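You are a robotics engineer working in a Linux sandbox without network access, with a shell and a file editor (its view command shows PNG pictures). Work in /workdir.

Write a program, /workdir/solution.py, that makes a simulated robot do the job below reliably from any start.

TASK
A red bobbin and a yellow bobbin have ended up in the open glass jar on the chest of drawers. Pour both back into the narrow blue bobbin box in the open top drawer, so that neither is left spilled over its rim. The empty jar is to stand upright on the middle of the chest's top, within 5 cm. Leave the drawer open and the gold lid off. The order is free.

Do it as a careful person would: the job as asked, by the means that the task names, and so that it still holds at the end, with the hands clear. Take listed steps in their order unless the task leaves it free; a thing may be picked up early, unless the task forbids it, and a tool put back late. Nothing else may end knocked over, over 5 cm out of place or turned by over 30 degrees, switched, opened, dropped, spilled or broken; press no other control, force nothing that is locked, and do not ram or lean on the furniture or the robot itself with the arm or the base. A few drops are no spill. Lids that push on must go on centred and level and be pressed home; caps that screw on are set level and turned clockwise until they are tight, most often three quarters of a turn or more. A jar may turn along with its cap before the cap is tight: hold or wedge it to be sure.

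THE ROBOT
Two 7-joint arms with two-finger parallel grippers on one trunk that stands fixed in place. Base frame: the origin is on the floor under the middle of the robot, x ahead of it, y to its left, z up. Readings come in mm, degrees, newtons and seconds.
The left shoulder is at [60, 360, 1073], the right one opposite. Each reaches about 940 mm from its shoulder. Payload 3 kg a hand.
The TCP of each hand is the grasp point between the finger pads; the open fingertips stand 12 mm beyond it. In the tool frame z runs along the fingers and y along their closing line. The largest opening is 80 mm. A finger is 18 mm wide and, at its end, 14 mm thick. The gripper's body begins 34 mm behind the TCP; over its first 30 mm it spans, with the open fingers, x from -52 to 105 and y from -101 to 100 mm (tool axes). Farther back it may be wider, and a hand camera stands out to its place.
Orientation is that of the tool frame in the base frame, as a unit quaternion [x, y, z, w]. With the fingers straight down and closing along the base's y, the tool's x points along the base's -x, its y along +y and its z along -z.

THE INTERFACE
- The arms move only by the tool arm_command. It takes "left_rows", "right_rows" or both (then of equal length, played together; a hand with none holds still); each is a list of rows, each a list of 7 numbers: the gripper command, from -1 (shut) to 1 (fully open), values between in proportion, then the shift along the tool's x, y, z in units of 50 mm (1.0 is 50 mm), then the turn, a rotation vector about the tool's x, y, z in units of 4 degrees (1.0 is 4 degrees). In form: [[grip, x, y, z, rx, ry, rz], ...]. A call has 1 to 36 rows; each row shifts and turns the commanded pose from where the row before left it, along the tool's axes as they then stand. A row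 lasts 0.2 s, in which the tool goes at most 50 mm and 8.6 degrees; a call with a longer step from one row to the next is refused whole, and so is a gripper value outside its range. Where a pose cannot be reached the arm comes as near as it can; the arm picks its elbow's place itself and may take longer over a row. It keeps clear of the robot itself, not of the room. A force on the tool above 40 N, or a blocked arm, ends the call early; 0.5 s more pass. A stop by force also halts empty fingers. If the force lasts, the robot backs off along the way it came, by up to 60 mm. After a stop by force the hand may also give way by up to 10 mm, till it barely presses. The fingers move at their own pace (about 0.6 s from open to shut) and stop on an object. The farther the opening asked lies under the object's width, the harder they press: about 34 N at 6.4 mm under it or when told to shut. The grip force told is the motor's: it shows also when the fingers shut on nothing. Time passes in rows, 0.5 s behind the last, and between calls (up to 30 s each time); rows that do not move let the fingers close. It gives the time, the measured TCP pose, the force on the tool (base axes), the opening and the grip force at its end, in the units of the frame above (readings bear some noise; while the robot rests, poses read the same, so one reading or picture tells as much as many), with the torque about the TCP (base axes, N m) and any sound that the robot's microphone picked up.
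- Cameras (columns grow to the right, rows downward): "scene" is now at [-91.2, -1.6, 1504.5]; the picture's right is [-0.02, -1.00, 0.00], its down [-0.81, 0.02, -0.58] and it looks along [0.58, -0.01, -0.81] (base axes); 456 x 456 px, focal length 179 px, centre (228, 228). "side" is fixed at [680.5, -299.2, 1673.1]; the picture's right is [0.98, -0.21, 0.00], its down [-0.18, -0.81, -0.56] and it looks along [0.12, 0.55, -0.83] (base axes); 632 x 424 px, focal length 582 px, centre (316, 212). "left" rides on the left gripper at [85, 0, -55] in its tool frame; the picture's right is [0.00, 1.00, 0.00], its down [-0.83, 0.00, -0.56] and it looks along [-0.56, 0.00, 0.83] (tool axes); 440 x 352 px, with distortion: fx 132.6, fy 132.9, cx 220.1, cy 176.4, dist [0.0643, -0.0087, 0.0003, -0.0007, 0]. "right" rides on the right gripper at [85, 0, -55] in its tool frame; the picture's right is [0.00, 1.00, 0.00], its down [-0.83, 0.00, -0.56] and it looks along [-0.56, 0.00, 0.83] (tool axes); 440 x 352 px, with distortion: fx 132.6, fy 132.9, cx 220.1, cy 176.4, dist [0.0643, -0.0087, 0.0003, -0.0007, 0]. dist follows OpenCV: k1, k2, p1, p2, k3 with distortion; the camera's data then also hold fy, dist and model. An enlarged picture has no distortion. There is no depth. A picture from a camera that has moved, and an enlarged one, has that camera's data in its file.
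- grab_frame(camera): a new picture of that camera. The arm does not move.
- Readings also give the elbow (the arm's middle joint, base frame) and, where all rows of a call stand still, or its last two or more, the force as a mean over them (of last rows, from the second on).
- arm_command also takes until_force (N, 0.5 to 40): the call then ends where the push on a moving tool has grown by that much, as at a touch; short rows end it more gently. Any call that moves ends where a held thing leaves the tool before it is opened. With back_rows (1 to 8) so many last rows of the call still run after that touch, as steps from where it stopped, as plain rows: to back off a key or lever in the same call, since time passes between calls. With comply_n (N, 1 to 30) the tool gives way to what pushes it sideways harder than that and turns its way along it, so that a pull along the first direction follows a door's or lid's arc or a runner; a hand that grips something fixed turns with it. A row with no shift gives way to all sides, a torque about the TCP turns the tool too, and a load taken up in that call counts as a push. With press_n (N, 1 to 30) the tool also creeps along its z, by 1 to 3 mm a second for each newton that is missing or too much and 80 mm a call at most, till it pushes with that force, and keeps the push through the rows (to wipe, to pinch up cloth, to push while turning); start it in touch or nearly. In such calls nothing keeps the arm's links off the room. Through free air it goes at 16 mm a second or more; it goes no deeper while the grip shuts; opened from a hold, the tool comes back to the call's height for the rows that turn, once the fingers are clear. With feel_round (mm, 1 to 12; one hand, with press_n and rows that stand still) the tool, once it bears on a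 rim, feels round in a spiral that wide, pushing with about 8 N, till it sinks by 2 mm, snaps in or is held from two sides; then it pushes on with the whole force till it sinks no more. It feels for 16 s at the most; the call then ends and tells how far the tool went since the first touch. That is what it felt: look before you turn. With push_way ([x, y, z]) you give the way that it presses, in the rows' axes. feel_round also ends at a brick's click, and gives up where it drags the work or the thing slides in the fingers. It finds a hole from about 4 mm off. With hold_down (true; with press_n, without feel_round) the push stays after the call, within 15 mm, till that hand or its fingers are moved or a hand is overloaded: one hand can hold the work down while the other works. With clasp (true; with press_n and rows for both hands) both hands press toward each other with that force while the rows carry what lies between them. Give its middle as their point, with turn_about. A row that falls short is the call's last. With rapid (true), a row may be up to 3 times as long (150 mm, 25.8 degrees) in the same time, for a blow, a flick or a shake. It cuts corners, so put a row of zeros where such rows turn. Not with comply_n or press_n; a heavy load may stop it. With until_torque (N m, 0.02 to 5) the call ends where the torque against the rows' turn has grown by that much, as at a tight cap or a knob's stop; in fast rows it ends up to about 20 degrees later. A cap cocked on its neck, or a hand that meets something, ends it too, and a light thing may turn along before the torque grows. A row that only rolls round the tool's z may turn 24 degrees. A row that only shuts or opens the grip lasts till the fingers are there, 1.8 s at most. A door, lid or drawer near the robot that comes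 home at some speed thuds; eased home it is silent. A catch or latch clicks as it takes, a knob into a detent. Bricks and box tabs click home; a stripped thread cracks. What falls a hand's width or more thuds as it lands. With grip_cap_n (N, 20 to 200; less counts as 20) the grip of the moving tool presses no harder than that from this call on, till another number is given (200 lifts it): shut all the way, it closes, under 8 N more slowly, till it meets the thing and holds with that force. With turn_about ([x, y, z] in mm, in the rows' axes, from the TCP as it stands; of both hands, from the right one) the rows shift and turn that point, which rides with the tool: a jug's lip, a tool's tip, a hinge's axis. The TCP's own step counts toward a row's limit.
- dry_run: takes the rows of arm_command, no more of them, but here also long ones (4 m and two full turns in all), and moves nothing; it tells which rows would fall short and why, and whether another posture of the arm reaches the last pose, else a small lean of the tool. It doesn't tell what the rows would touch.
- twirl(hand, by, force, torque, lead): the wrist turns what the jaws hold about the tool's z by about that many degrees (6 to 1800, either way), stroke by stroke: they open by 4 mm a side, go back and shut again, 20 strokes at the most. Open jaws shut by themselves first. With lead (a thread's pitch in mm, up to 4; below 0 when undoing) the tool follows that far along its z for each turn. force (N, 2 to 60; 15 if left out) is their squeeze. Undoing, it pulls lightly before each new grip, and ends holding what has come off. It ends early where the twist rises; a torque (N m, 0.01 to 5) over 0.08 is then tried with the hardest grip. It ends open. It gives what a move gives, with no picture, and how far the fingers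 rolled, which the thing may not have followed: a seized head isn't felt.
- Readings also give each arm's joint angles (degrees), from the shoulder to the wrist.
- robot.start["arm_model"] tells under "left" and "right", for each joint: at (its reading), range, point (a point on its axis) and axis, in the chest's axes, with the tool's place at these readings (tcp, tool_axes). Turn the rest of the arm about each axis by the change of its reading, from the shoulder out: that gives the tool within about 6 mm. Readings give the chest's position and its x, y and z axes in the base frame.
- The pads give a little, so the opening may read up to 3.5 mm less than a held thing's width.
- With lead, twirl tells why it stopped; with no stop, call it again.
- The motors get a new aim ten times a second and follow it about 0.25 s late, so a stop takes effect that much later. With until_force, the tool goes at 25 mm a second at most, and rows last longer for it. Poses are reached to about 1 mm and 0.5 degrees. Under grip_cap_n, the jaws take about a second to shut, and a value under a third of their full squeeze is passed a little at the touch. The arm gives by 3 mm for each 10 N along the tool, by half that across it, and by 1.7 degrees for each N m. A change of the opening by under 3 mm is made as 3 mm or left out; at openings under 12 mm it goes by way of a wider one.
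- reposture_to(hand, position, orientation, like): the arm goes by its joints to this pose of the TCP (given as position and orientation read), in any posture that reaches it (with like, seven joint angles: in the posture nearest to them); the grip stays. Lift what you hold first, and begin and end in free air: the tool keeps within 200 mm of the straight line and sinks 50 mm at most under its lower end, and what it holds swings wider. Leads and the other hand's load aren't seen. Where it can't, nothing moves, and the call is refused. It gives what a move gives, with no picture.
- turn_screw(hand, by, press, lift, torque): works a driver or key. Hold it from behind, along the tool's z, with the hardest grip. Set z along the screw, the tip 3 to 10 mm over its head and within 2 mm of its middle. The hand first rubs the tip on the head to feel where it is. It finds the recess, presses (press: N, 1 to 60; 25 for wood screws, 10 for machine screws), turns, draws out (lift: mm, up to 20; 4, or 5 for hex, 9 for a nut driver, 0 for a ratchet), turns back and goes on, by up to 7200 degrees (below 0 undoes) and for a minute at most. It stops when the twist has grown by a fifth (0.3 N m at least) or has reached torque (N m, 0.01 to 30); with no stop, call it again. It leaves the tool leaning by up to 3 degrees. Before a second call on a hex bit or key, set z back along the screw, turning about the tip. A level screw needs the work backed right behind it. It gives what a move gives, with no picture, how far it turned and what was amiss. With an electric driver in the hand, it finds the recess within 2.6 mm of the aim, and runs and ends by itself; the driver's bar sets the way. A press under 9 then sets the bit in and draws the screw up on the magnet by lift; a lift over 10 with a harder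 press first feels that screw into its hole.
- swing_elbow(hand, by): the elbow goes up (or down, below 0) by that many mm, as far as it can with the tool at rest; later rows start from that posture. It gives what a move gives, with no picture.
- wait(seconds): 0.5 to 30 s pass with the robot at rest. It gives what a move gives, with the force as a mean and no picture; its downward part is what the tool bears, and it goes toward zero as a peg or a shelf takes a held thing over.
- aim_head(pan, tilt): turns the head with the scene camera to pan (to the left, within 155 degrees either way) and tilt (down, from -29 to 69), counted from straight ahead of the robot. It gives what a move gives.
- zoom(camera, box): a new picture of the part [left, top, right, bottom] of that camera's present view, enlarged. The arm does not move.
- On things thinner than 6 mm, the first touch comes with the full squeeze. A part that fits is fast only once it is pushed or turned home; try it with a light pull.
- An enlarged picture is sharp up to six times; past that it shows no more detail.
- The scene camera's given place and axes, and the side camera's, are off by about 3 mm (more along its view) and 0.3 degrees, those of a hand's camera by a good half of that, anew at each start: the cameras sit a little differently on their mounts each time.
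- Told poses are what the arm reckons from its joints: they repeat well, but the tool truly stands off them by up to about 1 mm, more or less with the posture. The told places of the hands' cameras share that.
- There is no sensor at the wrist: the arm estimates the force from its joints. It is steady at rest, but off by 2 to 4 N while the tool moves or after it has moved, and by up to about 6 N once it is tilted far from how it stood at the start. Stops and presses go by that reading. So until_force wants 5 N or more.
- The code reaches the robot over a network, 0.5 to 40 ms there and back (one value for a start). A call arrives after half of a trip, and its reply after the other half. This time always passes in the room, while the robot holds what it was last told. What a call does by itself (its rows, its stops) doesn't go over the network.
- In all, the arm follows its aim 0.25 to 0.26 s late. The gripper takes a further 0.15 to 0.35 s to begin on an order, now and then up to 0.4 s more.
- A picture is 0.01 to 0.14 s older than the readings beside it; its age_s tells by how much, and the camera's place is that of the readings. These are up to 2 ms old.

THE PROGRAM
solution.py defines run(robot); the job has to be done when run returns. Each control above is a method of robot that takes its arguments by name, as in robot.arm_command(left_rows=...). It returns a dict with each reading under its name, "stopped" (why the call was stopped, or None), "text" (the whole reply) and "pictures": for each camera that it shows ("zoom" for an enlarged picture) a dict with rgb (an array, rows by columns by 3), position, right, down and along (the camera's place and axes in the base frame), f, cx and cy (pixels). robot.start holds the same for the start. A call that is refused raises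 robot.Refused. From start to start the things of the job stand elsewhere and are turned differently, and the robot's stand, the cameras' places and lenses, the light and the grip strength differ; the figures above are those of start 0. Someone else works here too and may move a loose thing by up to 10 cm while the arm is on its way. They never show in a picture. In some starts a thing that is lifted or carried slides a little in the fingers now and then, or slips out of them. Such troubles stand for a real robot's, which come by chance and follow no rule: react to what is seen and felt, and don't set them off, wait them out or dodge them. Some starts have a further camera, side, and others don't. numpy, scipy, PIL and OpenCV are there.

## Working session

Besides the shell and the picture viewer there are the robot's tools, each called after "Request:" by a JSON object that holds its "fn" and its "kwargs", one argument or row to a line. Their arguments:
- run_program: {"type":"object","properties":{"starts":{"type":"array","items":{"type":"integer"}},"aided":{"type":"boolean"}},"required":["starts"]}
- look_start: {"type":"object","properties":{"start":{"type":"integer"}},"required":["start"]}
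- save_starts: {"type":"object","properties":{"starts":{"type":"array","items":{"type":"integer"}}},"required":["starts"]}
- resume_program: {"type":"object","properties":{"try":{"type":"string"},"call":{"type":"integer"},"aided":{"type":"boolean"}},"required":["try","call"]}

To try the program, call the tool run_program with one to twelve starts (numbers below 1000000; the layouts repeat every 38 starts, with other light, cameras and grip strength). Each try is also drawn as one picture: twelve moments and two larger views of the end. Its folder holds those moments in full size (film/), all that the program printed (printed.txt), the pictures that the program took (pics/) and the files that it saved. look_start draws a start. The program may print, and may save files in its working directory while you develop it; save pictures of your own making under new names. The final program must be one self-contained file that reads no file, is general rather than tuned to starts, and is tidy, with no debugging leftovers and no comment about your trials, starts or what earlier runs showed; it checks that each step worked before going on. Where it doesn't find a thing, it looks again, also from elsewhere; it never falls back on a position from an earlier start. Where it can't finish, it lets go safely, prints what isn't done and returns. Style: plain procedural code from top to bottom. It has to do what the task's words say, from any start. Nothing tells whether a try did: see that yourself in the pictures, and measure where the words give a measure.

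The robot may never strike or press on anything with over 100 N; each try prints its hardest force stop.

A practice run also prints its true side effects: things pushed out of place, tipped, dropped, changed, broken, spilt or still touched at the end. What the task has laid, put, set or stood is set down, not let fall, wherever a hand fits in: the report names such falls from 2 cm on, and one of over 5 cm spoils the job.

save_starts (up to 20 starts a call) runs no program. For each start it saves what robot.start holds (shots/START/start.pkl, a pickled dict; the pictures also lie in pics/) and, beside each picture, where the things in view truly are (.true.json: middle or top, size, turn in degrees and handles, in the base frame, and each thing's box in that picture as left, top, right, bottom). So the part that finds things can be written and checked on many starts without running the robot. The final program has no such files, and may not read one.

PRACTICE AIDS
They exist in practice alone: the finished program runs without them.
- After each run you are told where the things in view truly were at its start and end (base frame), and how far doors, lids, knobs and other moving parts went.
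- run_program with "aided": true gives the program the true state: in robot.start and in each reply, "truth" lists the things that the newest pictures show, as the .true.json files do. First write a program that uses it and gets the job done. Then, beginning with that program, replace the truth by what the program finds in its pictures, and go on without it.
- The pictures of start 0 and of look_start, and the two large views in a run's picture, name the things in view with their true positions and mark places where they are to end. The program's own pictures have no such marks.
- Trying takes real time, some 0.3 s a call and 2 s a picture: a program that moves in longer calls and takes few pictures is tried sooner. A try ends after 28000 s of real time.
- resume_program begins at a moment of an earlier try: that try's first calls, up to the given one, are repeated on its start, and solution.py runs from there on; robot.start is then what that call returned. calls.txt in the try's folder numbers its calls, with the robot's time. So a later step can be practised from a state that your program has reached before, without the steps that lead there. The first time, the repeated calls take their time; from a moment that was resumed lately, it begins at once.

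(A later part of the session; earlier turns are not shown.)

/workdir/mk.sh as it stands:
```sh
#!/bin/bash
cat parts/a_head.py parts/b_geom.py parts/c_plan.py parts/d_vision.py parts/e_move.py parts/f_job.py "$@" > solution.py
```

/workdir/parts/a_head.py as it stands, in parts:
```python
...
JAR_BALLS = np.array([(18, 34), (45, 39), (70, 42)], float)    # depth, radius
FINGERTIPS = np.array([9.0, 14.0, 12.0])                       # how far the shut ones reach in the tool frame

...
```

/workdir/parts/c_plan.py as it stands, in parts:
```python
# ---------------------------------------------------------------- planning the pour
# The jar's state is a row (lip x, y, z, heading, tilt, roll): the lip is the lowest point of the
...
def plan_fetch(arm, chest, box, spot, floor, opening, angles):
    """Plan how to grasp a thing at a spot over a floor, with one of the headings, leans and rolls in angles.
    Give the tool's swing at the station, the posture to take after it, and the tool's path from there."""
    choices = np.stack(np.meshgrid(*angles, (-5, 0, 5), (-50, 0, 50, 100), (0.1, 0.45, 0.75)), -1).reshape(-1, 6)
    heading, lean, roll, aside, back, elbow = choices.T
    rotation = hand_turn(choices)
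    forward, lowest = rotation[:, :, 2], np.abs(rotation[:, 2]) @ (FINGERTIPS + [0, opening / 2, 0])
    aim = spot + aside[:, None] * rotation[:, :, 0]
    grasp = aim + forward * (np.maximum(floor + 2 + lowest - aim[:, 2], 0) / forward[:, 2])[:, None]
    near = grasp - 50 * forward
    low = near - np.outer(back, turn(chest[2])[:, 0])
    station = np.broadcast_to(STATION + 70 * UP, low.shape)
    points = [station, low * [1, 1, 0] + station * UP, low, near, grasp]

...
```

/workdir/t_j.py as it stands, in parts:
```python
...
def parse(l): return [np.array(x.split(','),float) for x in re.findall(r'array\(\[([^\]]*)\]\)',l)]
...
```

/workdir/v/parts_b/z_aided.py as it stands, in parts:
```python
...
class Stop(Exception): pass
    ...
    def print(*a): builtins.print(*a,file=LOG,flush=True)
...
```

```bash
cd /workdir && for s in 247 190 140; do echo == $s; grep -v '^    ' runs/055_start$s/log.txt | cut -c1-230; cat runs/055_start$s/printed.txt | cut -c1-200; done
```

```text
== 247
find_chest (array([848. , 265.8,  -0.2]), 0.43) 0.3s
find_box (array([559.5, 429.8,  28.7]), 0.55) 1.4s
plan_pour (array([ 87.7, -35.9,   6.9, -14.1, -16.9, -40.5, -16.7, 658. ,   0.9,  34.6,  -2.6,   0.7]), array([10.8, 17.9,  8.1]), array([16.6, 51.2, 51. , 26.4])) 126.0s
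find_jar (array([717.8, 149.5]), 0.39) 0.3s
find_jar (array([717.8, 148. ]), 0.32) 0.1s
find_jar (array([717.8, 148.8]), 0.38) 0.2s
find_jar (array([719.3, 149.9]), 0.64) 0.1s
find_slide (array([-2.6, -0.9,  0.9,  0. ]), 0.67) 0.3s
find_slide (array([-3.2, -0.9,  0.9,  2. ]), 0.6) 0.5s
find_box (array([555.9, 429.7,  27.6]), 0.55) 0.4s
plan_pour (array([ 86.4, -32.6,   7.2, -10.3, -16.9, -41.4, -16.7, 659.4,   2. ,  34.7,   5.6,   0.7]), array([11. , 19.1,  9.3]), array([15.8, 51.4, 51.1, 31.1])) 15.6s
find_slide (array([-3.2,  0. ,  0.2,  0.5]), 0.59) 0.6s
find_box (array([558.9, 427.3,  29.8]), 0.56) 0.5s
plan_pour (array([ 87.4, -28.7,   6.1, -18.6, -16.4, -40.3, -16.6, 655.5,   1.3,  34.3,  11.3,   0.7]), array([11.6, 25.3,  5.8]), array([17. , 51.4, 51.6, 21.7])) 13.8s
find_slide (array([-3.6, -0.8,  1.3,  1.5]), 0.6) 0.1s
tinted_spots [(array([552.2, 389.5, 687.7]), 0.12)] 0.0s
find_slide (array([-3.2, -0.9,  1.1,  0. ]), 0.66) 0.1s
find_slide (array([-1.7, -0.9, -0.4, -1.5]), 0.65) 0.1s
find_slide (array([-3. , -0.8,  1.1, -0.5]), 0.66) 0.1s
find_jar (array([849.5, 268.4]), 0.19) 0.1s
find_box (array([559.5, 429.7,  29.1]), 0.61) 0.0s
tinted_spots [(array([551.3, 421.7, 651. ]), 0.83), (array([547.2, 443.5, 651. ]), 0.08)] 0.0s
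find_box (array([559.6, 429.5,  29.1]), 0.59) 0.0s
tinted_spots [(array([551. , 422.4, 651. ]), 0.74), (array([559.2, 407.6, 651. ]), 0.11)] 0.0s
tinted_spots [(array([613.2, 533.8, 645. ]), 0.23)] 0.0s
tinted_spots [(array([614.2, 550.8, 645. ]), 0.17)] 0.0s
tinted_spots [(array([610.7, 187.8, 645. ]), 0.22)] 0.0s
tinted_spots [(array([613.7, 190.8, 645. ]), 0.1)] 0.0s
plan_fetch (array([551. , 422.4, 661. ]), array([ 74.4,  54.3, -86.9, 111.5,  72.2,  68.2, -66.6]), array([549.5, 423.3, 667. ]), array([ 23.9, -13.8, -96.1]), array([-83.2,  48.1, -27.6])) 6.0s
find_jar (array([850.2, 267.6]), 0.18) 0.1s
find_chest (array([848.1, 265.8,   0.3]), 0.44) 0.1s
find_box (array([560.7, 430.8,  28.7]), 0.54) 0.2s
plan_pour (array([231.1,  13.7,   6.5,   3.4,   2.3,  35.3,   8.4, 661.9,   0.7,  35. ,  81.1,   0.7]), array([13.6,  3.6, 12.3]), array([20.2, 61.1, 92.4, 32.4])) 19.2s
find_jar (array([851.8, 219.1]), 0.03) 0.1s
find_jar (array([845.5, 262.5]), 0.13) 0.1s
find_jar (array([845.4, 262.3]), 0.16) 0.1s
find_jar (array([849.9, 267.5]), 0.17) 0.1s
find_jar (array([848.4, 266.8]), 0.41) 0.1s
find_jar (array([848.8, 267.2]), 0.65) 0.1s
find_slide (array([-2.6, -0.9,  2.1,  0. ]), 0.67) 0.1s
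find_slide (array([-1.7,  0.4,  1.5,  1. ]), 0.63) 0.1s
find_box (array([559.2, 431.4,  28.9]), 0.36) 0.1s
plan_pour (array([231.5,  12.4,   7.1,   1.2,   1.6,  37.5,   9.3, 659.6,   0.4,  35. ,  83.5,   0.7]), array([14.7,  4.9, 10.6]), array([19.3, 58.7, 94.6, 37.1])) 3.1s
find_slide (array([-0.9,  0. ,  0.4,  0. ]), 0.63) 0.1s
find_box (array([560.2, 431.7,  28.6]), 0.27) 0.1s
plan_pour (array([234.7,  13.1,   9.8,   2.7,   2.8,  35.2,   9.2, 655.6,   0.3,  34.7,  83.6,   0.7]), array([13.9,  5.3,  5.8]), array([19.4, 61.9, 83.4, 33.1])) 3.4s
find_slide (array([-1.9,  0. ,  0.9,  0. ]), 0.63) 0.1s
tinted_spots [(array([532. , 441.5, 722.2]), 0.26)] 0.0s
find_slide (array([-2.1, -1.1,  1.9,  0. ]), 0.66) 0.1s
find_slide (array([-2.6, -0.8,  2.2,  0. ]), 0.68) 0.2s
find_slide (array([-1.5, -0.8,  1.3,  0. ]), 0.66) 0.1s
find_jar (array([847. , 265.8]), 0.2) 0.1s
find_box (array([559.3, 429.3,  28.9]), 0.59) 0.1s
tinted_spots [(array([549.8, 421.7, 651. ]), 0.81), (array([564.6, 421.9, 651. ]), 0.38)] 0.0s
find_box (array([559.7, 429.6,  28.8]), 0.6) 0.0s
tinted_spots [(array([550.3, 419.8, 651. ]), 0.74), (array([565.2, 425.8, 651. ]), 0.38)] 0.0s
tinted_spots [(array([650.8, 531.8, 645. ]), 0.23)] 0.0s
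tinted_spots [(array([659.8, 548.8, 645. ]), 0.19)] 0.0s
tinted_spots [(array([608.5, 188.6, 645. ]), 0.21)] 0.0s
tinted_spots [(array([606.5, 184.6, 645. ]), 0.1)] 0.0s
plan_fetch (array([550.3, 419.8, 661. ]), array([ 46.7,  16.5, -44.3, 115.9,  28.5,  40.7, -44.9]), array([548.8, 420.7, 667. ]), array([ 23.9, -13.8, -96.1]), array([-83.2,  48.1, -27.6])) 6.3s
find_jar (array([848.1, 264.2]), 0.18) 0.1s
find_chest (array([847.8, 264.9,  -0.1]), 0.4) 0.1s
find_box (array([560.4, 429.5,  29.2]), 0.54) 0.2s
plan_pour (array([ 87.2, -30.7,   6.2, -15.5, -16.9, -41.8, -16.7, 658.8,   1.1,  33.5,  10.5,   0.7]), array([10.5, 20.8,  8.9]), array([15.4, 51.8, 51.6, 26.3])) 20.0s
find_jar (array([873.2, 135.8]), 0.02) 0.1s
find_jar (array([843.4, 259. ]), 0.12) 0.2s
find_jar (array([843.5, 259.6]), 0.14) 0.1s
find_jar (array([848. , 264.8]), 0.17) 0.1s
find_jar (array([846.1, 263.7]), 0.38) 0.1s
find_jar (array([846.8, 264.4]), 0.62) 0.1s
find_slide (array([-2.6, -0.9,  3. ,  1.5]), 0.66) 0.1s
find_slide (array([-1.3, -1.3,  1.1,  1. ]), 0.61) 0.1s
find_box (array([555.1, 429.5,  30.5]), 0.56) 0.1s
plan_pour (array([ 86.2, -28.6,   6.4, -21.6, -17. , -40.9, -16.4, 654.3,   1.7,  34.9,  -4.1,   0.7]), array([11. , 22.1,  5.4]), array([16.6, 53.2, 52.6, 19.2])) 3.3s
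find_slide (array([-1.5, -0.4,  0.4,  0. ]), 0.6) 0.1s
find_box (array([558.5, 427.8,  28.9]), 0.52) 0.1s
plan_pour (array([ 86.9, -22.7,   5.6, -20.7, -16.8, -40.2, -16.7, 652.2,   4. ,  34.8,   5.3,   0.7]), array([11.5, 29.1,  4.9]), array([17. , 51.7, 51.6, 19.5])) 3.3s
find_slide (array([-1.9, -0.6,  1.1,  1. ]), 0.6) 0.1s
tinted_spots [(array([554.2, 388.2, 695.5]), 0.11)] 0.0s
find_slide (array([-1.7, -1.1,  1.7,  0. ]), 0.64) 0.1s
find_slide (array([-2.1, -0.9,  2.8,  1. ]), 0.66) 0.1s
find_slide (array([-1.5, -1.1,  1.9,  0. ]), 0.67) 0.1s
find_jar (array([846.2, 264.5]), 0.23) 0.1s
find_box (array([559.4, 429.8,  29.1]), 0.61) 0.0s
tinted_spots [(array([550.3, 423.6, 651. ]), 0.77), (array([532.3, 435.3, 651. ]), 0.71)] 0.0s
== 190
find_chest (array([801.4, 268.5,   0.9]), 0.45) 0.4s
find_box (array([571.9, 292.3, -86.7]), 0.57) 1.8s
plan_pour (array([ 65.9, -40.8, -59.2,   9.3, -14.4,  16.5,  -0.5, 657.4,   0.4,  18.3,  15. ,   0.8]), array([13.1, 10.7,  4.8]), array([16.3, 70.2, 59.7, 15.5])) 124.7s
find_jar (array([697.7, 107.3]), 0.4) 0.3s
find_jar (array([698.5, 107. ]), 0.3) 0.2s
find_jar (array([698.5, 107.3]), 0.35) 0.1s
find_jar (array([699.2, 108.1]), 0.63) 0.2s
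find_slide (array([-2.8, -0.8,  2.6,  0. ]), 0.65) 0.3s
find_slide (array([-2.8, -0.9,  1.9, -0.5]), 0.55) 0.6s
find_box (array([566.6, 290.2, -86.6]), 0.56) 0.5s
plan_pour (array([ 64. , -39.3, -61.3,   8.2, -13. ,  22.6,  -3.1, 654.3,   3.2,  25. ,  11.6,   0.8]), array([15.1, 12.1,  4.8]), array([17.9, 70.2, 61.4, 17.4])) 14.5s
find_slide (array([-3. ,  0.2,  1.7, -1. ]), 0.56) 0.5s
find_box (array([566.9, 290.8, -87.3]), 0.37) 0.5s
plan_pour (array([ 64. , -38.6, -60.5,   8.1, -13.5,  22.8,  -3.2, 654. ,   3.5,  23.4,  11.5,   0.8]), array([15.2, 12.6,  4.8]), array([17.3, 69.7, 62.8, 17.9])) 12.8s
find_slide (array([-3.2,  0. ,  2.4,  0. ]), 0.57) 0.2s
tinted_spots [(array([548.3, 266.9, 696.9]), 1.0)] 0.0s
find_slide (array([-3. ,  0. ,  2.4,  0. ]), 0.56) 0.2s
find_box (array([567.1, 291.4, -87. ]), 0.41) 0.1s
plan_pour (array([ 64.7, -39.4, -60. ,   8.3, -13.5,  20.8,  -1.8, 655. ,   2.5,  20.4,  12. ,   0.8]), array([15.7, 11.9,  4.8]), array([17.2, 69.7, 60.6, 17.1])) 3.5s
find_slide (array([-2.8,  0.2,  1.9, -1. ]), 0.57) 0.3s
tinted_spots [(array([552. , 264.3, 690.3]), 0.13)] 0.0s
find_slide (array([-5.2, -0.8,  1.5,  3. ]), 0.65) 0.1s
find_slide (array([-9.9, -0.6,  1.9,  2.5]), 0.68) 0.1s
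find_slide (array([-9.4, -0.2,  1.5,  1.5]), 0.68) 0.1s
find_jar (array([800.6, 268.9]), 0.28) 0.1s
find_box (array([570.3, 292. , -86.8]), 0.51) 0.0s
tinted_spots [(array([564.9, 334.8, 651. ]), 0.86), (array([567.2, 312.9, 651. ]), 0.79)] 0.0s
== 140
find_chest (array([798.2, 323. ,  -0.1]), 0.46) 0.1s
find_box (array([576.5, 346. ,  76.4]), 0.65) 0.6s
plan_pour (array([ 70.1, -40.4, -56.4, -40.2,  11.1,  -9.4,  -7. , 655.8,   0.9,  18.7,  23.5,   0.7]), array([13.1,  9.8,  4.7]), array([16.8, 93.8, 62.8,  3.1])) 121.5s
find_jar (array([703.3, 133.4]), 0.43) 0.7s
find_jar (array([703.3, 133. ]), 0.36) 0.5s
find_jar (array([702.1, 133. ]), 0.36) 0.5s
find_jar (array([702.5, 133.4]), 0.66) 0.6s
find_slide (array([-25.3,   2.2,   3.6,   0. ]), 0.71) 0.7s
find_slide (array([-25.9,   1.9,   3.8,   0.5]), 0.69) 0.7s
find_slide (array([-25.5,   2.1,   3.4,   0. ]), 0.7) 0.4s
find_jar (array([701. , 132.3]), 0.35) 0.3s
find_jar (array([701.4, 132.6]), 0.37) 0.1s
find_jar (array([700.6, 132.6]), 0.64) 0.1s
find_slide (array([-2.1,  2.2,  3.6,  1. ]), 0.68) 0.2s
find_chest (array([798.4, 322.9,  -0.2]), 0.44) 0.1s
find_box (array([577.2, 345.5,  75.7]), 0.65) 0.3s
plan_pour (array([ 70.3, -39.6, -55.2, -41.6,  11.2,  -9.3,  -6.6, 655.4,   0.3,  18.5,  22.2,   0.7]), array([12.4, 10.8,  4.9]), array([16.5, 95. , 62.6,  3.1])) 53.0s
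find_jar (array([671.6, 176.4]), 0.44) 0.2s
find_jar (array([672. , 176.4]), 0.36) 0.1s
find_jar (array([670.9, 176.8]), 0.39) 0.1s
find_jar (array([670.9, 176.8]), 0.64) 0.1s
find_slide (array([-2.6,  2.1,  2.8,  0.5]), 0.7) 0.1s
find_slide (array([-2.4,  2.2,  1.3, -0.5]), 0.7) 0.1s
find_box (array([577.6, 342.3,  76. ]), 0.63) 0.1s
plan_pour (array([ 68.9, -38.7, -56.4, -41.1,  12. , -10.6,  -7.8, 653.6,   2.1,  20.5,  22.2,   0.7]), array([13.7, 10.6,  4.9]), array([16. , 94.8, 64. ,  3.7])) 3.2s
find_slide (array([-3. ,  2.6,  1.9,  1. ]), 0.66) 0.1s
find_box (array([579.9, 343.4,  76. ]), 0.37) 0.1s
plan_pour (array([ 70. , -39.1, -55.2, -42. ,  11.8, -10.8,  -6.7, 655.8,   0.2,  19.4,  21.7,   0.7]), array([12. , 11.1,  5.1]), array([16. , 95.5, 64.2,  3.3])) 3.0s
find_slide (array([-3. ,  2.6,  1.9,  1. ]), 0.67) 0.1s
tinted_spots [(array([554.6, 287.9, 690.1]), 0.15)] 0.0s
find_slide (array([-2.4,  2.2,  2.4, -1. ]), 0.69) 0.1s
find_slide (array([-2.8,  1.9,  3.4,  0. ]), 0.68) 0.1s
find_slide (array([-2.8,  1.9,  3. ,  0. ]), 0.69) 0.1s
find_jar (array([797.2, 322.5]), 0.3) 0.1s
find_box (array([575.9, 346.3,  76.2]), 0.57) 0.0s
tinted_spots [(array([600.6, 379.3, 651. ]), 0.83), (array([568.4, 345. , 651. ]), 0.77)] 0.0s
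Setback: stopped in row 7 (left hand): the held thing left the tool; the commanded pose is now the measured one
```

```bash
cd /workdir && ls runs/055_start247/ runs/055_start247/pics | head -120; cat lastzoom.py; cat allpics.py
```

```text
runs/055_start247/:
calls.txt
film
film.png
log.txt
pics
printed.txt
solution.py

runs/055_start247/pics:
000_left.json
000_left.png
000_right.json
000_right.png
000_scene.json
000_scene.png
000_side.json
000_side.png
003_left.json
003_left.png
006_left.json
006_left.png
007_zoom.json
007_zoom.png
009_left.json
009_left.png
011_left.json
011_left.png
013_left.json
013_left.png
018_left.json
018_left.png
027_left.json
027_left.png
030_left.json
030_left.png
039_left.json
039_left.png
047_left.json
047_left.png
049_left.json
049_left.png
053_left.json
053_left.png
056_left.json
056_left.png
059_left.json
059_left.png
060_zoom.json
060_zoom.png
062_left.json
062_left.png
063_zoom.json
063_zoom.png
065_left.json
065_left.png
066_zoom.json
066_zoom.png
067_zoom.json
067_zoom.png
069_left.json
069_left.png
070_zoom.json
070_zoom.png
071_zoom.json
071_zoom.png
093_left.json
093_left.png
100_left.json
100_left.png
103_left.json
103_left.png
104_zoom.json
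104_zoom.png
105_zoom.json
105_zoom.png
106_zoom.json
106_zoom.png
108_left.json
108_left.png
110_left.json
110_left.png
112_left.json
112_left.png
116_left.json
116_left.png
124_left.json
124_left.png
127_left.json
127_left.png
135_left.json
135_left.png
142_left.json
142_left.png
145_left.json
145_left.png
148_left.json
148_left.png
151_left.json
151_left.png
153_left.json
153_left.png
154_zoom.json
154_zoom.png
157_left.json
157_left.png
158_zoom.json
158_zoom.png
160_left.json
160_left.png
161_zoom.json
161_zoom.png
162_zoom.json
162_zoom.png
164_left.json
164_left.png
165_zoom.json
165_zoom.png
166_zoom.json
166_zoom.png
import sys,glob,re
from PIL import Image,ImageDraw
ds=sorted(sum([glob.glob(f'runs/{a}_start*') for a in sys.argv[1:]],[]),key=lambda d:int(re.findall(r'start(\d+)',d)[0]))
W=200;n=6;m=Image.new('RGB',(W*n,W*((len(ds)+n-1)//n)))
for i,d in enumerate(ds):
    f=sorted(glob.glob(d+'/pics/*zoom*.png'))[-1]
    im=Image.open(f).convert('RGB').resize((W,W));ImageDraw.Draw(im).text((3,3),d.split('start')[1],fill=(255,255,0))
    m.paste(im,(i%n*W,i//n*W))
m.save('v/lastzoom_'+'_'.join(sys.argv[1:])+'.png')
import sys,glob
from PIL import Image,ImageDraw
d=sys.argv[1];fs=[f for f in sorted(glob.glob(d+'/pics/*.png')) if '/000_' not in f]
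if len(sys.argv)>2: fs=fs[int(sys.argv[2]):int(sys.argv[3])]
n=5;W,H=300,240;m=Image.new('RGB',(W*n,H*((len(fs)+n-1)//n)))
for i,f in enumerate(fs):
    im=Image.open(f).convert('RGB').resize((W,H));ImageDraw.Draw(im).text((3,3),f.split('/')[-1],fill=(255,255,0));m.paste(im,(i%n*W,i//n*H))
m.save('v/all_'+d.split('/')[1]+'.png')
```

```bash
cd /workdir && python3 -c "
from PIL import Image, ImageDraw
import glob
fs=['060_zoom','063_zoom','154_zoom','158_zoom']+[sorted(glob.glob('runs/055_start247/pics/*zoom.png'))[-1].split('/')[-1][:-4]]
m=Image.new('RGB',(300*5,300))
for i,f in enumerate(fs):
    im=Image.open('runs/055_start247/pics/'+f+'.png').convert('RGB').resize((300,300));ImageDraw.Draw(im).text((3,3),f,fill=(255,255,0));m.paste(im,(i*300,0))
m.save('v/s247.png')"; python3 lastzoom.py 055
```

```text
(no output)
```

View /workdir/v/s247.png

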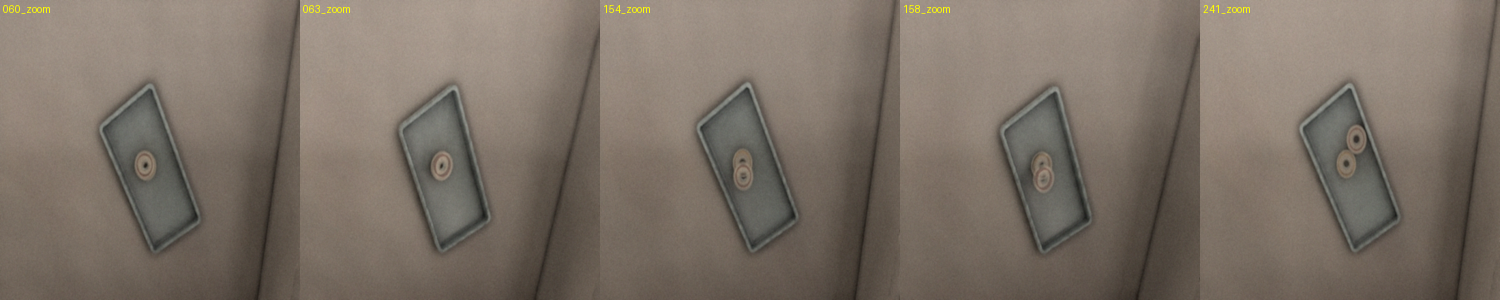

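View /workdir/v/lastzoom_055.png

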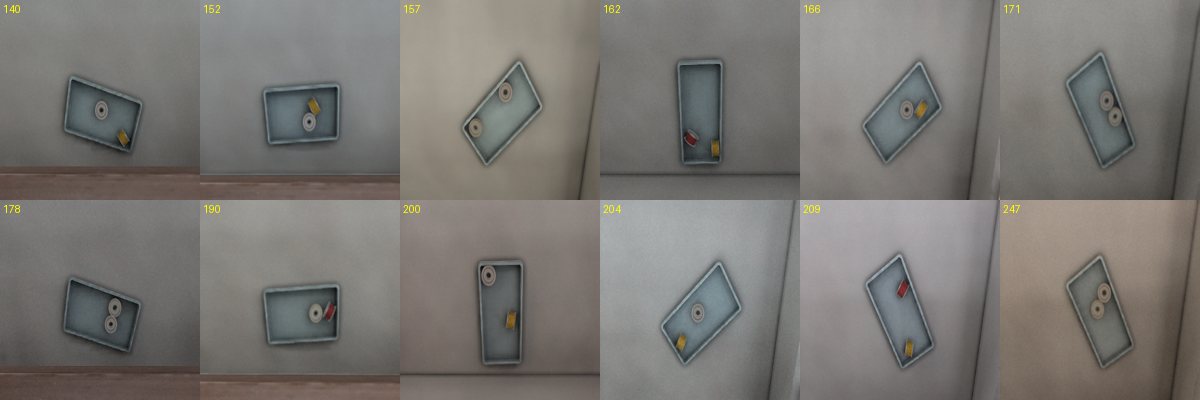

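```bash
cd /workdir && sed -i 's/^# ---------------------------------------------------------------- planning the pour$/# ---------------------------------------------------------------- planning/' parts/c_plan.py && sed -i "s/# how far the shut ones reach in the tool frame/# their reach along the tool's axes when shut/" parts/a_head.py && ./mk.sh && python3 - <<'E'
import ast,re
src=open('/workdir/solution.py').read()
t=ast.parse(src)
print('long',[ (i+1,len(l)) for i,l in enumerate(src.splitlines()) if len(l)>120])
names=[n.id for n in ast.walk(t) if isinstance(n,ast.Name) and isinstance(n.ctx,ast.Load)]
top=[]
for n in t.body:
    if isinstance(n,(ast.FunctionDef,ast.ClassDef)): top.append(n.name)
    elif isinstance(n,ast.Assign):
        top+= [x.id for tg in n.targets for x in ast.walk(tg) if isinstance(x,ast.Name)]
print('unused top',[n for n in top if n not in names])
for f in [n for n in ast.walk(t) if isinstance(n,ast.FunctionDef)]:
    loads={n.id for n in ast.walk(f) if isinstance(n,ast.Name) and isinstance(n.ctx,ast.Load)}
    stores={n.id for n in ast.walk(f) if isinstance(n,ast.Name) and isinstance(n.ctx,ast.Store)}|{a.arg for a in f.args.args}
    u=stores-loads-{'_'}
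    if u: print(f.name,u)
print(re.findall(r'open\(|truth|pickle|imwrite|time\.',src))
E
python3 -m pyflakes solution.py 2>&1 | head; cp solution.py v/final_c.py; md5sum solution.py
```

```text
long []
unused top ['run']
plan_fetch {'lean', 'roll'}
[]
python3.13: No module named pyflakes
7a288a8ece7f230b4b30302528b6edb2  solution.py
```

```bash
cd /workdir && python3 - <<'E'
p='parts/c_plan.py';s=open(p).read()
s=s.replace("    heading, lean, roll, aside, back, elbow = choices.T\n","    heading, _, _, aside, back, elbow = choices.T\n")
open(p,'w').write(s)
E
./mk.sh && cp solution.py v/final_c.py && python3 -c "import ast;ast.parse(open('solution.py').read())" && md5sum solution.py && tail -n 5 solution.py
```

```text
26e795f924d600da64fa7f7188911d48  solution.py
        robot.arm_command(left_rows=[[OPEN, 0, 0, 0, 0, 0, 0]] * 2)
    if inside < 2:
        print(f"Not done: {inside} of the two bobbins seen lying in the box.")
    if not stood:
        print("Not done: the jar doesn't stand on the middle of the top.")
```

Request:
{"fn": "run_program", "kwargs": {
  "starts": [141,142,143,144,145,146,147,148,149,150,151,153]
}}

```text
start 141: the program ran to its end; ended at 105 s after 46 calls; force stops 0; side effects: none; picture: runs/056_start141/film.png
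truly, at the start (base frame, mm): button jar middle [800.0, 95.0, 896.0], turned -90.0 degrees; bobbin box top [548.0, 366.0, 638.0], turned -26.0 degrees; cloth chest top top [898.0, 270.0, 850.0], turned -90.0 degrees; thread bobbin middle [800.0, 108.0, 860.0], turned -90.0 degrees; bobbin box middle [548.0, 366.0, 643.0], turned -26.0 degrees; thread bobbin middle [800.0, 82.0, 860.0], turned -90.0 degrees; jar lid middle [900.0, -25.0, 857.0], turned -90.0 degrees
truly, at the end (base frame, mm): button jar middle [898.0, 272.0, 896.0], turned -90.0 degrees; bobbin box top [548.0, 366.0, 638.0], turned -26.0 degrees; cloth chest top top [898.0, 270.0, 850.0], turned -90.0 degrees; thread bobbin middle [523.0, 394.0, 645.0], turned -2.0 degrees; bobbin box middle [548.0, 366.0, 643.0], turned -26.0 degrees; thread bobbin middle [543.0, 372.0, 650.0], turned 43.0 degrees; top cloth chest drawer middle [523.0, 270.0, 684.0], slid to 310.0 (shut 0.0, open 313.0)
truly, parts that move: top cloth chest drawer slides from 0 (shut) to 313 (open) mm: 310 at the start, 310 to 310 on the way, 310 at the end; middle cloth chest drawer slides from 0 (shut) to 313 (open) mm: 0 at the start, 0 to 0 on the way, 0 at the end

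start 142: the program ran to its end; ended at 113 s after 53 calls; force stops 0; side effects: none; picture: runs/056_start142/film.png
truly, at the start (base frame, mm): button jar middle [640.0, 200.0, 896.0], turned -90.0 degrees; bobbin box top [443.0, 470.0, 638.0], turned 25.0 degrees; cloth chest top top [798.0, 320.0, 850.0], turned -90.0 degrees; thread bobbin middle [640.0, 213.0, 860.0], turned -90.0 degrees; bobbin box middle [443.0, 470.0, 643.0], turned 25.0 degrees; thread bobbin middle [640.0, 187.0, 860.0], turned -90.0 degrees; jar lid middle [740.0, 80.0, 857.0], turned -90.0 degrees
truly, at the end (base frame, mm): button jar middle [804.0, 317.0, 896.0], turned -92.0 degrees; bobbin box top [443.0, 470.0, 638.0], turned 25.0 degrees; cloth chest top top [798.0, 320.0, 850.0], turned -90.0 degrees; thread bobbin middle [471.0, 502.0, 645.0], turned -1.0 degrees; bobbin box middle [443.0, 470.0, 643.0], turned 25.0 degrees; thread bobbin middle [448.0, 486.0, 650.0], turned 118.0 degrees; top cloth chest drawer middle [423.0, 320.0, 684.0], slid to 310.0 (shut 0.0, open 313.0)
truly, parts that move: top cloth chest drawer slides from 0 (shut) to 313 (open) mm: 310 at the start, 310 to 310 on the way, 310 at the end; middle cloth chest drawer slides from 0 (shut) to 313 (open) mm: 0 at the start, 0 to 0 on the way, 0 at the end

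start 143: the program ran to its end; ended at 111 s after 48 calls; force stops 0; side effects: none; picture: runs/056_start143/film.png
truly, at the start (base frame, mm): button jar middle [700.0, 142.0, 896.0], turned -90.0 degrees; bobbin box top [508.0, 353.0, 638.0], turned -165.0 degrees; cloth chest top top [798.0, 320.0, 850.0], turned -90.0 degrees; thread bobbin middle [700.0, 155.0, 860.0], turned -90.0 degrees; bobbin box middle [508.0, 353.0, 643.0], turned -165.0 degrees; thread bobbin middle [700.0, 129.0, 860.0], turned -90.0 degrees; jar lid middle [800.0, 22.0, 857.0], turned -90.0 degrees
truly, at the end (base frame, mm): button jar middle [794.0, 324.0, 896.0], turned -92.0 degrees; bobbin box top [508.0, 353.0, 638.0], turned -165.0 degrees; cloth chest top top [798.0, 320.0, 850.0], turned -90.0 degrees; thread bobbin middle [505.0, 357.0, 650.0], turned 175.0 degrees; bobbin box middle [508.0, 353.0, 643.0], turned -165.0 degrees; thread bobbin middle [527.0, 363.0, 650.0], turned 85.0 degrees; top cloth chest drawer middle [423.0, 320.0, 684.0], slid to 310.0 (shut 0.0, open 313.0)
truly, parts that move: top cloth chest drawer slides from 0 (shut) to 313 (open) mm: 310 at the start, 310 to 310 on the way, 310 at the end; middle cloth chest drawer slides from 0 (shut) to 313 (open) mm: 0 at the start, 0 to 0 on the way, 0 at the end

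start 144: the program ran to its end; ended at 107 s after 50 calls; force stops 0; side effects: none; picture: runs/056_start144/film.png
truly, at the start (base frame, mm): button jar middle [740.0, 150.0, 896.0], turned -90.0 degrees; bobbin box top [504.0, 304.0, 638.0], turned -119.0 degrees; cloth chest top top [798.0, 270.0, 850.0], turned -90.0 degrees; thread bobbin middle [740.0, 163.0, 860.0], turned -90.0 degrees; bobbin box middle [504.0, 304.0, 643.0], turned -119.0 degrees; thread bobbin middle [740.0, 137.0, 860.0], turned -90.0 degrees; jar lid middle [840.0, 30.0, 857.0], turned -90.0 degrees
truly, at the end (base frame, mm): button jar middle [800.0, 266.0, 896.0], turned -90.0 degrees; bobbin box top [504.0, 304.0, 638.0], turned -119.0 degrees; cloth chest top top [798.0, 270.0, 850.0], turned -90.0 degrees; thread bobbin middle [503.0, 295.0, 645.0], turned 27.0 degrees; bobbin box middle [504.0, 304.0, 643.0], turned -119.0 degrees; thread bobbin middle [524.0, 336.0, 650.0], turned -152.0 degrees; top cloth chest drawer middle [423.0, 270.0, 684.0], slid to 310.0 (shut 0.0, open 313.0); jar lid middle [840.0, 30.0, 857.0], turned -90.0 degrees
truly, parts that move: top cloth chest drawer slides from 0 (shut) to 313 (open) mm: 310 at the start, 310 to 310 on the way, 310 at the end; middle cloth chest drawer slides from 0 (shut) to 313 (open) mm: 0 at the start, 0 to 0 on the way, 0 at the end

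start 145: the program ran to its end; ended at 105 s after 48 calls; force stops 0; side effects: none; picture: runs/056_start145/film.png
truly, at the start (base frame, mm): button jar middle [700.0, 150.0, 896.0], turned -90.0 degrees; bobbin box top [552.0, 303.0, 638.0], turned 126.0 degrees; cloth chest top top [848.0, 270.0, 850.0], turned -90.0 degrees; thread bobbin middle [700.0, 163.0, 860.0], turned -90.0 degrees; bobbin box middle [552.0, 303.0, 643.0], turned 126.0 degrees; thread bobbin middle [700.0, 137.0, 860.0], turned -90.0 degrees; jar lid middle [800.0, 30.0, 857.0], turned -90.0 degrees
truly, at the end (base frame, mm): button jar middle [851.0, 270.0, 896.0], turned -89.0 degrees; bobbin box top [552.0, 303.0, 638.0], turned 126.0 degrees; cloth chest top top [848.0, 270.0, 850.0], turned -90.0 degrees; thread bobbin middle [552.0, 305.0, 645.0], turned 66.0 degrees; bobbin box middle [552.0, 303.0, 643.0], turned 126.0 degrees; thread bobbin middle [538.0, 344.0, 650.0], turned 135.0 degrees; top cloth chest drawer middle [473.0, 270.0, 684.0], slid to 310.0 (shut 0.0, open 313.0); jar lid middle [800.0, 30.0, 857.0], turned -90.0 degrees
truly, parts that move: top cloth chest drawer slides from 0 (shut) to 313 (open) mm: 310 at the start, 310 to 310 on the way, 310 at the end; middle cloth chest drawer slides from 0 (shut) to 313 (open) mm: 0 at the start, 0 to 0 on the way, 0 at the end

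start 146: the program ran to its end; ended at 109 s after 48 calls; force stops 0; side effects: none; picture: runs/056_start146/film.png
truly, at the start (base frame, mm): button jar middle [701.0, 200.0, 896.0], turned -90.0 degrees; bobbin box top [622.0, 382.0, 638.0], turned -3.0 degrees; cloth chest top top [848.0, 320.0, 850.0], turned -90.0 degrees; thread bobbin middle [701.0, 213.0, 860.0], turned -90.0 degrees; bobbin box middle [622.0, 382.0, 643.0], turned -3.0 degrees; thread bobbin middle [701.0, 187.0, 860.0], turned -90.0 degrees; jar lid middle [801.0, 80.0, 857.0], turned -90.0 degrees; top cloth chest drawer middle [473.0, 320.0, 684.0], slid to 310.0 (shut 0.0, open 313.0)
truly, at the end (base frame, mm): button jar middle [849.0, 317.0, 896.0], turned -90.0 degrees; bobbin box top [622.0, 382.0, 638.0], turned -3.0 degrees; cloth chest top top [848.0, 320.0, 850.0], turned -90.0 degrees; thread bobbin middle [578.0, 370.0, 649.0], turned 11.0 degrees; bobbin box middle [622.0, 382.0, 643.0], turned -3.0 degrees; thread bobbin middle [594.0, 396.0, 650.0], turned -1.0 degrees; jar lid middle [801.0, 80.0, 857.0], turned -90.0 degrees; top cloth chest drawer middle [473.0, 320.0, 684.0], slid to 310.0 (shut 0.0, open 313.0)
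truly, parts that move: top cloth chest drawer slides from 0 (shut) to 313 (open) mm: 310 at the start, 310 to 310 on the way, 310 at the end; middle cloth chest drawer slides from 0 (shut) to 313 (open) mm: 0 at the start, 0 to 0 on the way, 0 at the end

start 147: the program ran to its end; ended at 108 s after 48 calls; force stops 0; side effects: none; picture: runs/056_start147/film.png
truly, at the start (base frame, mm): button jar middle [800.0, 83.0, 896.0], turned -90.0 degrees; bobbin box top [642.0, 311.0, 638.0], turned -102.0 degrees; cloth chest top top [898.0, 270.0, 850.0], turned -90.0 degrees; thread bobbin middle [800.0, 96.0, 860.0], turned -90.0 degrees; bobbin box middle [642.0, 311.0, 643.0], turned -102.0 degrees; thread bobbin middle [800.0, 70.0, 860.0], turned -90.0 degrees
truly, at the end (base frame, mm): button jar middle [894.0, 269.0, 896.0], turned -90.0 degrees; bobbin box top [642.0, 311.0, 638.0], turned -102.0 degrees; cloth chest top top [898.0, 270.0, 850.0], turned -90.0 degrees; thread bobbin middle [644.0, 305.0, 650.0], turned -177.0 degrees; bobbin box middle [642.0, 311.0, 643.0], turned -102.0 degrees; thread bobbin middle [638.0, 326.0, 645.0], turned -86.0 degrees; top cloth chest drawer middle [523.0, 270.0, 684.0], slid to 310.0 (shut 0.0, open 313.0); jar lid middle [900.0, -37.0, 857.0], turned -90.0 degrees
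truly, parts that move: top cloth chest drawer slides from 0 (shut) to 313 (open) mm: 310 at the start, 310 to 310 on the way, 310 at the end; middle cloth chest drawer slides from 0 (shut) to 313 (open) mm: 0 at the start, 0 to 0 on the way, 0 at the end

start 148: the program ran to its end; ended at 109 s after 48 calls; force stops 0; side effects: none; picture: runs/056_start148/film.png
truly, at the start (base frame, mm): button jar middle [700.0, 145.0, 896.0], turned -90.0 degrees; bobbin box top [454.0, 403.0, 638.0], turned -71.0 degrees; cloth chest top top [798.0, 320.0, 850.0], turned -90.0 degrees; thread bobbin middle [700.0, 158.0, 860.0], turned -90.0 degrees; bobbin box middle [454.0, 403.0, 643.0], turned -71.0 degrees; thread bobbin middle [700.0, 132.0, 860.0], turned -90.0 degrees; jar lid middle [800.0, 25.0, 857.0], turned -90.0 degrees
truly, at the end (base frame, mm): button jar middle [795.0, 317.0, 896.0], turned -90.0 degrees; bobbin box top [454.0, 403.0, 638.0], turned -71.0 degrees; cloth chest top top [798.0, 320.0, 850.0], turned -90.0 degrees; thread bobbin middle [459.0, 419.0, 650.0], turned 25.0 degrees; bobbin box middle [454.0, 403.0, 643.0], turned -71.0 degrees; thread bobbin middle [447.0, 432.0, 649.0], turned -58.0 degrees; top cloth chest drawer middle [423.0, 320.0, 684.0], slid to 310.0 (shut 0.0, open 313.0)
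truly, parts that move: top cloth chest drawer slides from 0 (shut) to 313 (open) mm: 310 at the start, 310 to 310 on the way, 310 at the end; middle cloth chest drawer slides from 0 (shut) to 313 (open) mm: 0 at the start, 0 to 0 on the way, 0 at the end

start 149: the program ran to its end; ended at 106 s after 48 calls; force stops 0; side effects: none; picture: runs/056_start149/film.png
truly, at the start (base frame, mm): button jar middle [691.0, 150.0, 896.0], turned -90.0 degrees; bobbin box top [574.0, 329.0, 638.0], turned -110.0 degrees; cloth chest top top [848.0, 270.0, 850.0], turned -90.0 degrees; thread bobbin middle [691.0, 163.0, 860.0], turned -90.0 degrees; bobbin box middle [574.0, 329.0, 643.0], turned -110.0 degrees; thread bobbin middle [691.0, 137.0, 860.0], turned -90.0 degrees; jar lid middle [791.0, 30.0, 857.0], turned -90.0 degrees; second window handle middle [394.0, 779.0, 1424.0], turned to 0.0 degrees (shut 0.0, open 90.0)
truly, at the end (base frame, mm): button jar middle [852.0, 266.0, 896.0], turned -90.0 degrees; bobbin box top [574.0, 329.0, 638.0], turned -111.0 degrees; cloth chest top top [848.0, 270.0, 850.0], turned -90.0 degrees; thread bobbin middle [568.0, 337.0, 645.0], turned -70.0 degrees; bobbin box middle [574.0, 329.0, 643.0], turned -111.0 degrees; thread bobbin middle [599.0, 362.0, 650.0], turned -170.0 degrees; top cloth chest drawer middle [472.0, 270.0, 684.0], slid to 310.0 (shut 0.0, open 313.0); jar lid middle [791.0, 30.0, 857.0], turned -90.0 degrees
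truly, parts that move: second window handle turns from 0 (shut) to 90 (open) degrees: 0 at the start, 0 to 0 on the way, 0 at the end; top cloth chest drawer slides from 0 (shut) to 313 (open) mm: 310 at the start, 310 to 310 on the way, 310 at the end; middle cloth chest drawer slides from 0 (shut) to 313 (open) mm: 0 at the start, 0 to 0 on the way, 0 at the end

start 150: the program ran to its end; ended at 108 s after 50 calls; force stops 0; side effects: none; picture: runs/056_start150/film.png
truly, at the start (base frame, mm): button jar middle [800.0, 73.0, 896.0], turned -90.0 degrees; bobbin box top [645.0, 364.0, 638.0], turned -121.0 degrees; cloth chest top top [898.0, 270.0, 850.0], turned -90.0 degrees; thread bobbin middle [800.0, 86.0, 860.0], turned -90.0 degrees; bobbin box middle [645.0, 364.0, 643.0], turned -121.0 degrees; thread bobbin middle [800.0, 60.0, 860.0], turned -90.0 degrees
truly, at the end (base frame, mm): button jar middle [905.0, 278.0, 896.0], turned -94.0 degrees; bobbin box top [646.0, 363.0, 638.0], turned -120.0 degrees; cloth chest top top [898.0, 270.0, 850.0], turned -90.0 degrees; thread bobbin middle [641.0, 367.0, 651.0], turned -76.0 degrees; bobbin box middle [646.0, 363.0, 643.0], turned -120.0 degrees; thread bobbin middle [650.0, 386.0, 645.0], turned -63.0 degrees; top cloth chest drawer middle [523.0, 270.0, 684.0], slid to 310.0 (shut 0.0, open 313.0)
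truly, parts that move: top cloth chest drawer slides from 0 (shut) to 313 (open) mm: 310 at the start, 310 to 310 on the way, 310 at the end; middle cloth chest drawer slides from 0 (shut) to 313 (open) mm: 0 at the start, 0 to 0 on the way, 0 at the end

start 151: the program ran to its end; ended at 104 s after 48 calls; force stops 0; side effects: none; picture: runs/056_start151/film.png
truly, at the start (base frame, mm): button jar middle [629.0, 150.0, 896.0], turned -90.0 degrees; bobbin box top [541.0, 296.0, 638.0], turned 158.0 degrees; cloth chest top top [798.0, 270.0, 850.0], turned -90.0 degrees; thread bobbin middle [629.0, 163.0, 860.0], turned -90.0 degrees; bobbin box middle [541.0, 296.0, 643.0], turned 158.0 degrees; jar lid middle [729.0, 30.0, 857.0], turned -90.0 degrees
truly, at the end (base frame, mm): button jar middle [796.0, 267.0, 896.0], turned -89.0 degrees; bobbin box top [541.0, 296.0, 638.0], turned 158.0 degrees; cloth chest top top [798.0, 270.0, 850.0], turned -90.0 degrees; thread bobbin middle [541.0, 310.0, 645.0], turned 0.0 degrees; bobbin box middle [541.0, 296.0, 643.0], turned 158.0 degrees; thread bobbin middle [507.0, 301.0, 645.0], turned -7.0 degrees; jar lid middle [729.0, 30.0, 857.0], turned -90.0 degrees; top cloth chest drawer middle [423.0, 270.0, 684.0], slid to 310.0 (shut 0.0, open 313.0)
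truly, parts that move: top cloth chest drawer slides from 0 (shut) to 313 (open) mm: 310 at the start, 310 to 310 on the way, 310 at the end; middle cloth chest drawer slides from 0 (shut) to 313 (open) mm: 0 at the start, 0 to 0 on the way, 0 at the end

start 153: the program ran to its end; ended at 113 s after 48 calls; force stops 0; side effects: none; picture: runs/056_start153/film.png
truly, at the start (base frame, mm): button jar middle [750.0, 77.0, 896.0], turned -90.0 degrees; bobbin box top [552.0, 359.0, 638.0], turned -158.0 degrees; cloth chest top top [848.0, 270.0, 850.0], turned -90.0 degrees; thread bobbin middle [750.0, 90.0, 860.0], turned -90.0 degrees; bobbin box middle [552.0, 359.0, 643.0], turned -158.0 degrees; thread bobbin middle [750.0, 64.0, 860.0], turned -90.0 degrees; jar lid middle [850.0, -43.0, 857.0], turned -90.0 degrees
truly, at the end (base frame, mm): button jar middle [847.0, 269.0, 896.0], turned -90.0 degrees; bobbin box top [552.0, 359.0, 638.0], turned -158.0 degrees; cloth chest top top [848.0, 270.0, 850.0], turned -90.0 degrees; thread bobbin middle [526.0, 359.0, 645.0], turned 147.0 degrees; bobbin box middle [552.0, 359.0, 643.0], turned -158.0 degrees; thread bobbin middle [549.0, 349.0, 645.0], turned -37.0 degrees; top cloth chest drawer middle [472.0, 270.0, 684.0], slid to 310.0 (shut 0.0, open 313.0)
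truly, parts that move: top cloth chest drawer slides from 0 (shut) to 313 (open) mm: 310 at the start, 310 to 310 on the way, 310 at the end; middle cloth chest drawer slides from 0 (shut) to 313 (open) mm: 0 at the start, 0 to 0 on the way, 0 at the end
```

```bash
cd /workdir && python3 lastzoom.py 056 && cat runs/056_*/printed.txt | sort | uniq -c; python3 - <<'E'
import numpy as np
D={141:((548,366,-26),[(523,394,645),(543,372,650)],(898,272),(898,270)),
142:((443,470,25),[(471,502,645),(448,486,650)],(804,317),(798,320)),
143:((508,353,-165),[(505,357,650),(527,363,650)],(794,324),(798,320)),
144:((504,304,-119),[(503,295,645),(524,336,650)],(800,266),(798,270)),
145:((552,303,126),[(552,305,645),(538,344,650)],(851,270),(848,270)),
146:((622,382,-3),[(578,370,649),(594,396,650)],(849,317),(848,320)),
147:((642,311,-102),[(644,305,650),(638,326,645)],(894,269),(898,270)),
148:((454,403,-71),[(459,419,650),(447,432,649)],(795,317),(798,320)),
149:((574,329,-111),[(568,337,645),(599,362,650)],(852,266),(848,270)),
150:((646,363,-120),[(641,367,651),(650,386,645)],(905,278),(898,270)),
151:((541,296,158),[(541,310,645),(507,301,645)],(796,267),(798,270)),
153:((552,359,-158),[(526,359,645),(549,349,645)],(847,269),(848,270))}
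for s,(b,bs,j,c) in D.items():
    a=np.radians(b[2]);R=np.array([[np.cos(a),np.sin(a)],[-np.sin(a),np.cos(a)]])
    print(s,[(np.round(R@(np.array(p[:2])-b[:2])).tolist(),p[2]) for p in bs],round(np.hypot(j[0]-c[0],j[1]-c[1]),1))
E
```

```text
141 [([-35.0, 14.0], 645), ([-7.0, 3.0], 650)] 2.0
142 [([39.0, 17.0], 645), ([11.0, 12.0], 650)] 6.7
143 [([2.0, -5.0], 650), ([-21.0, -5.0], 650)] 5.7
144 [([8.0, 3.0], 645), ([-38.0, 2.0], 650)] 4.5
145 [([2.0, -1.0], 645), ([41.0, -13.0], 650)] 3.0
146 [([-43.0, -14.0], 649), ([-29.0, 13.0], 650)] 3.2
147 [([5.0, 3.0], 650), ([-14.0, -7.0], 645)] 4.1
148 [([-14.0, 10.0], 650), ([-30.0, 3.0], 649)] 4.2
149 [([-5.0, -8.0], 645), ([-40.0, 12.0], 650)] 5.7
150 [([-1.0, -6.0], 651), ([-22.0, -8.0], 645)] 10.6
151 [([5.0, -13.0], 645), ([33.0, 8.0], 645)] 3.6
153 [([24.0, -10.0], 645), ([7.0, 8.0], 645)] 1.4
```

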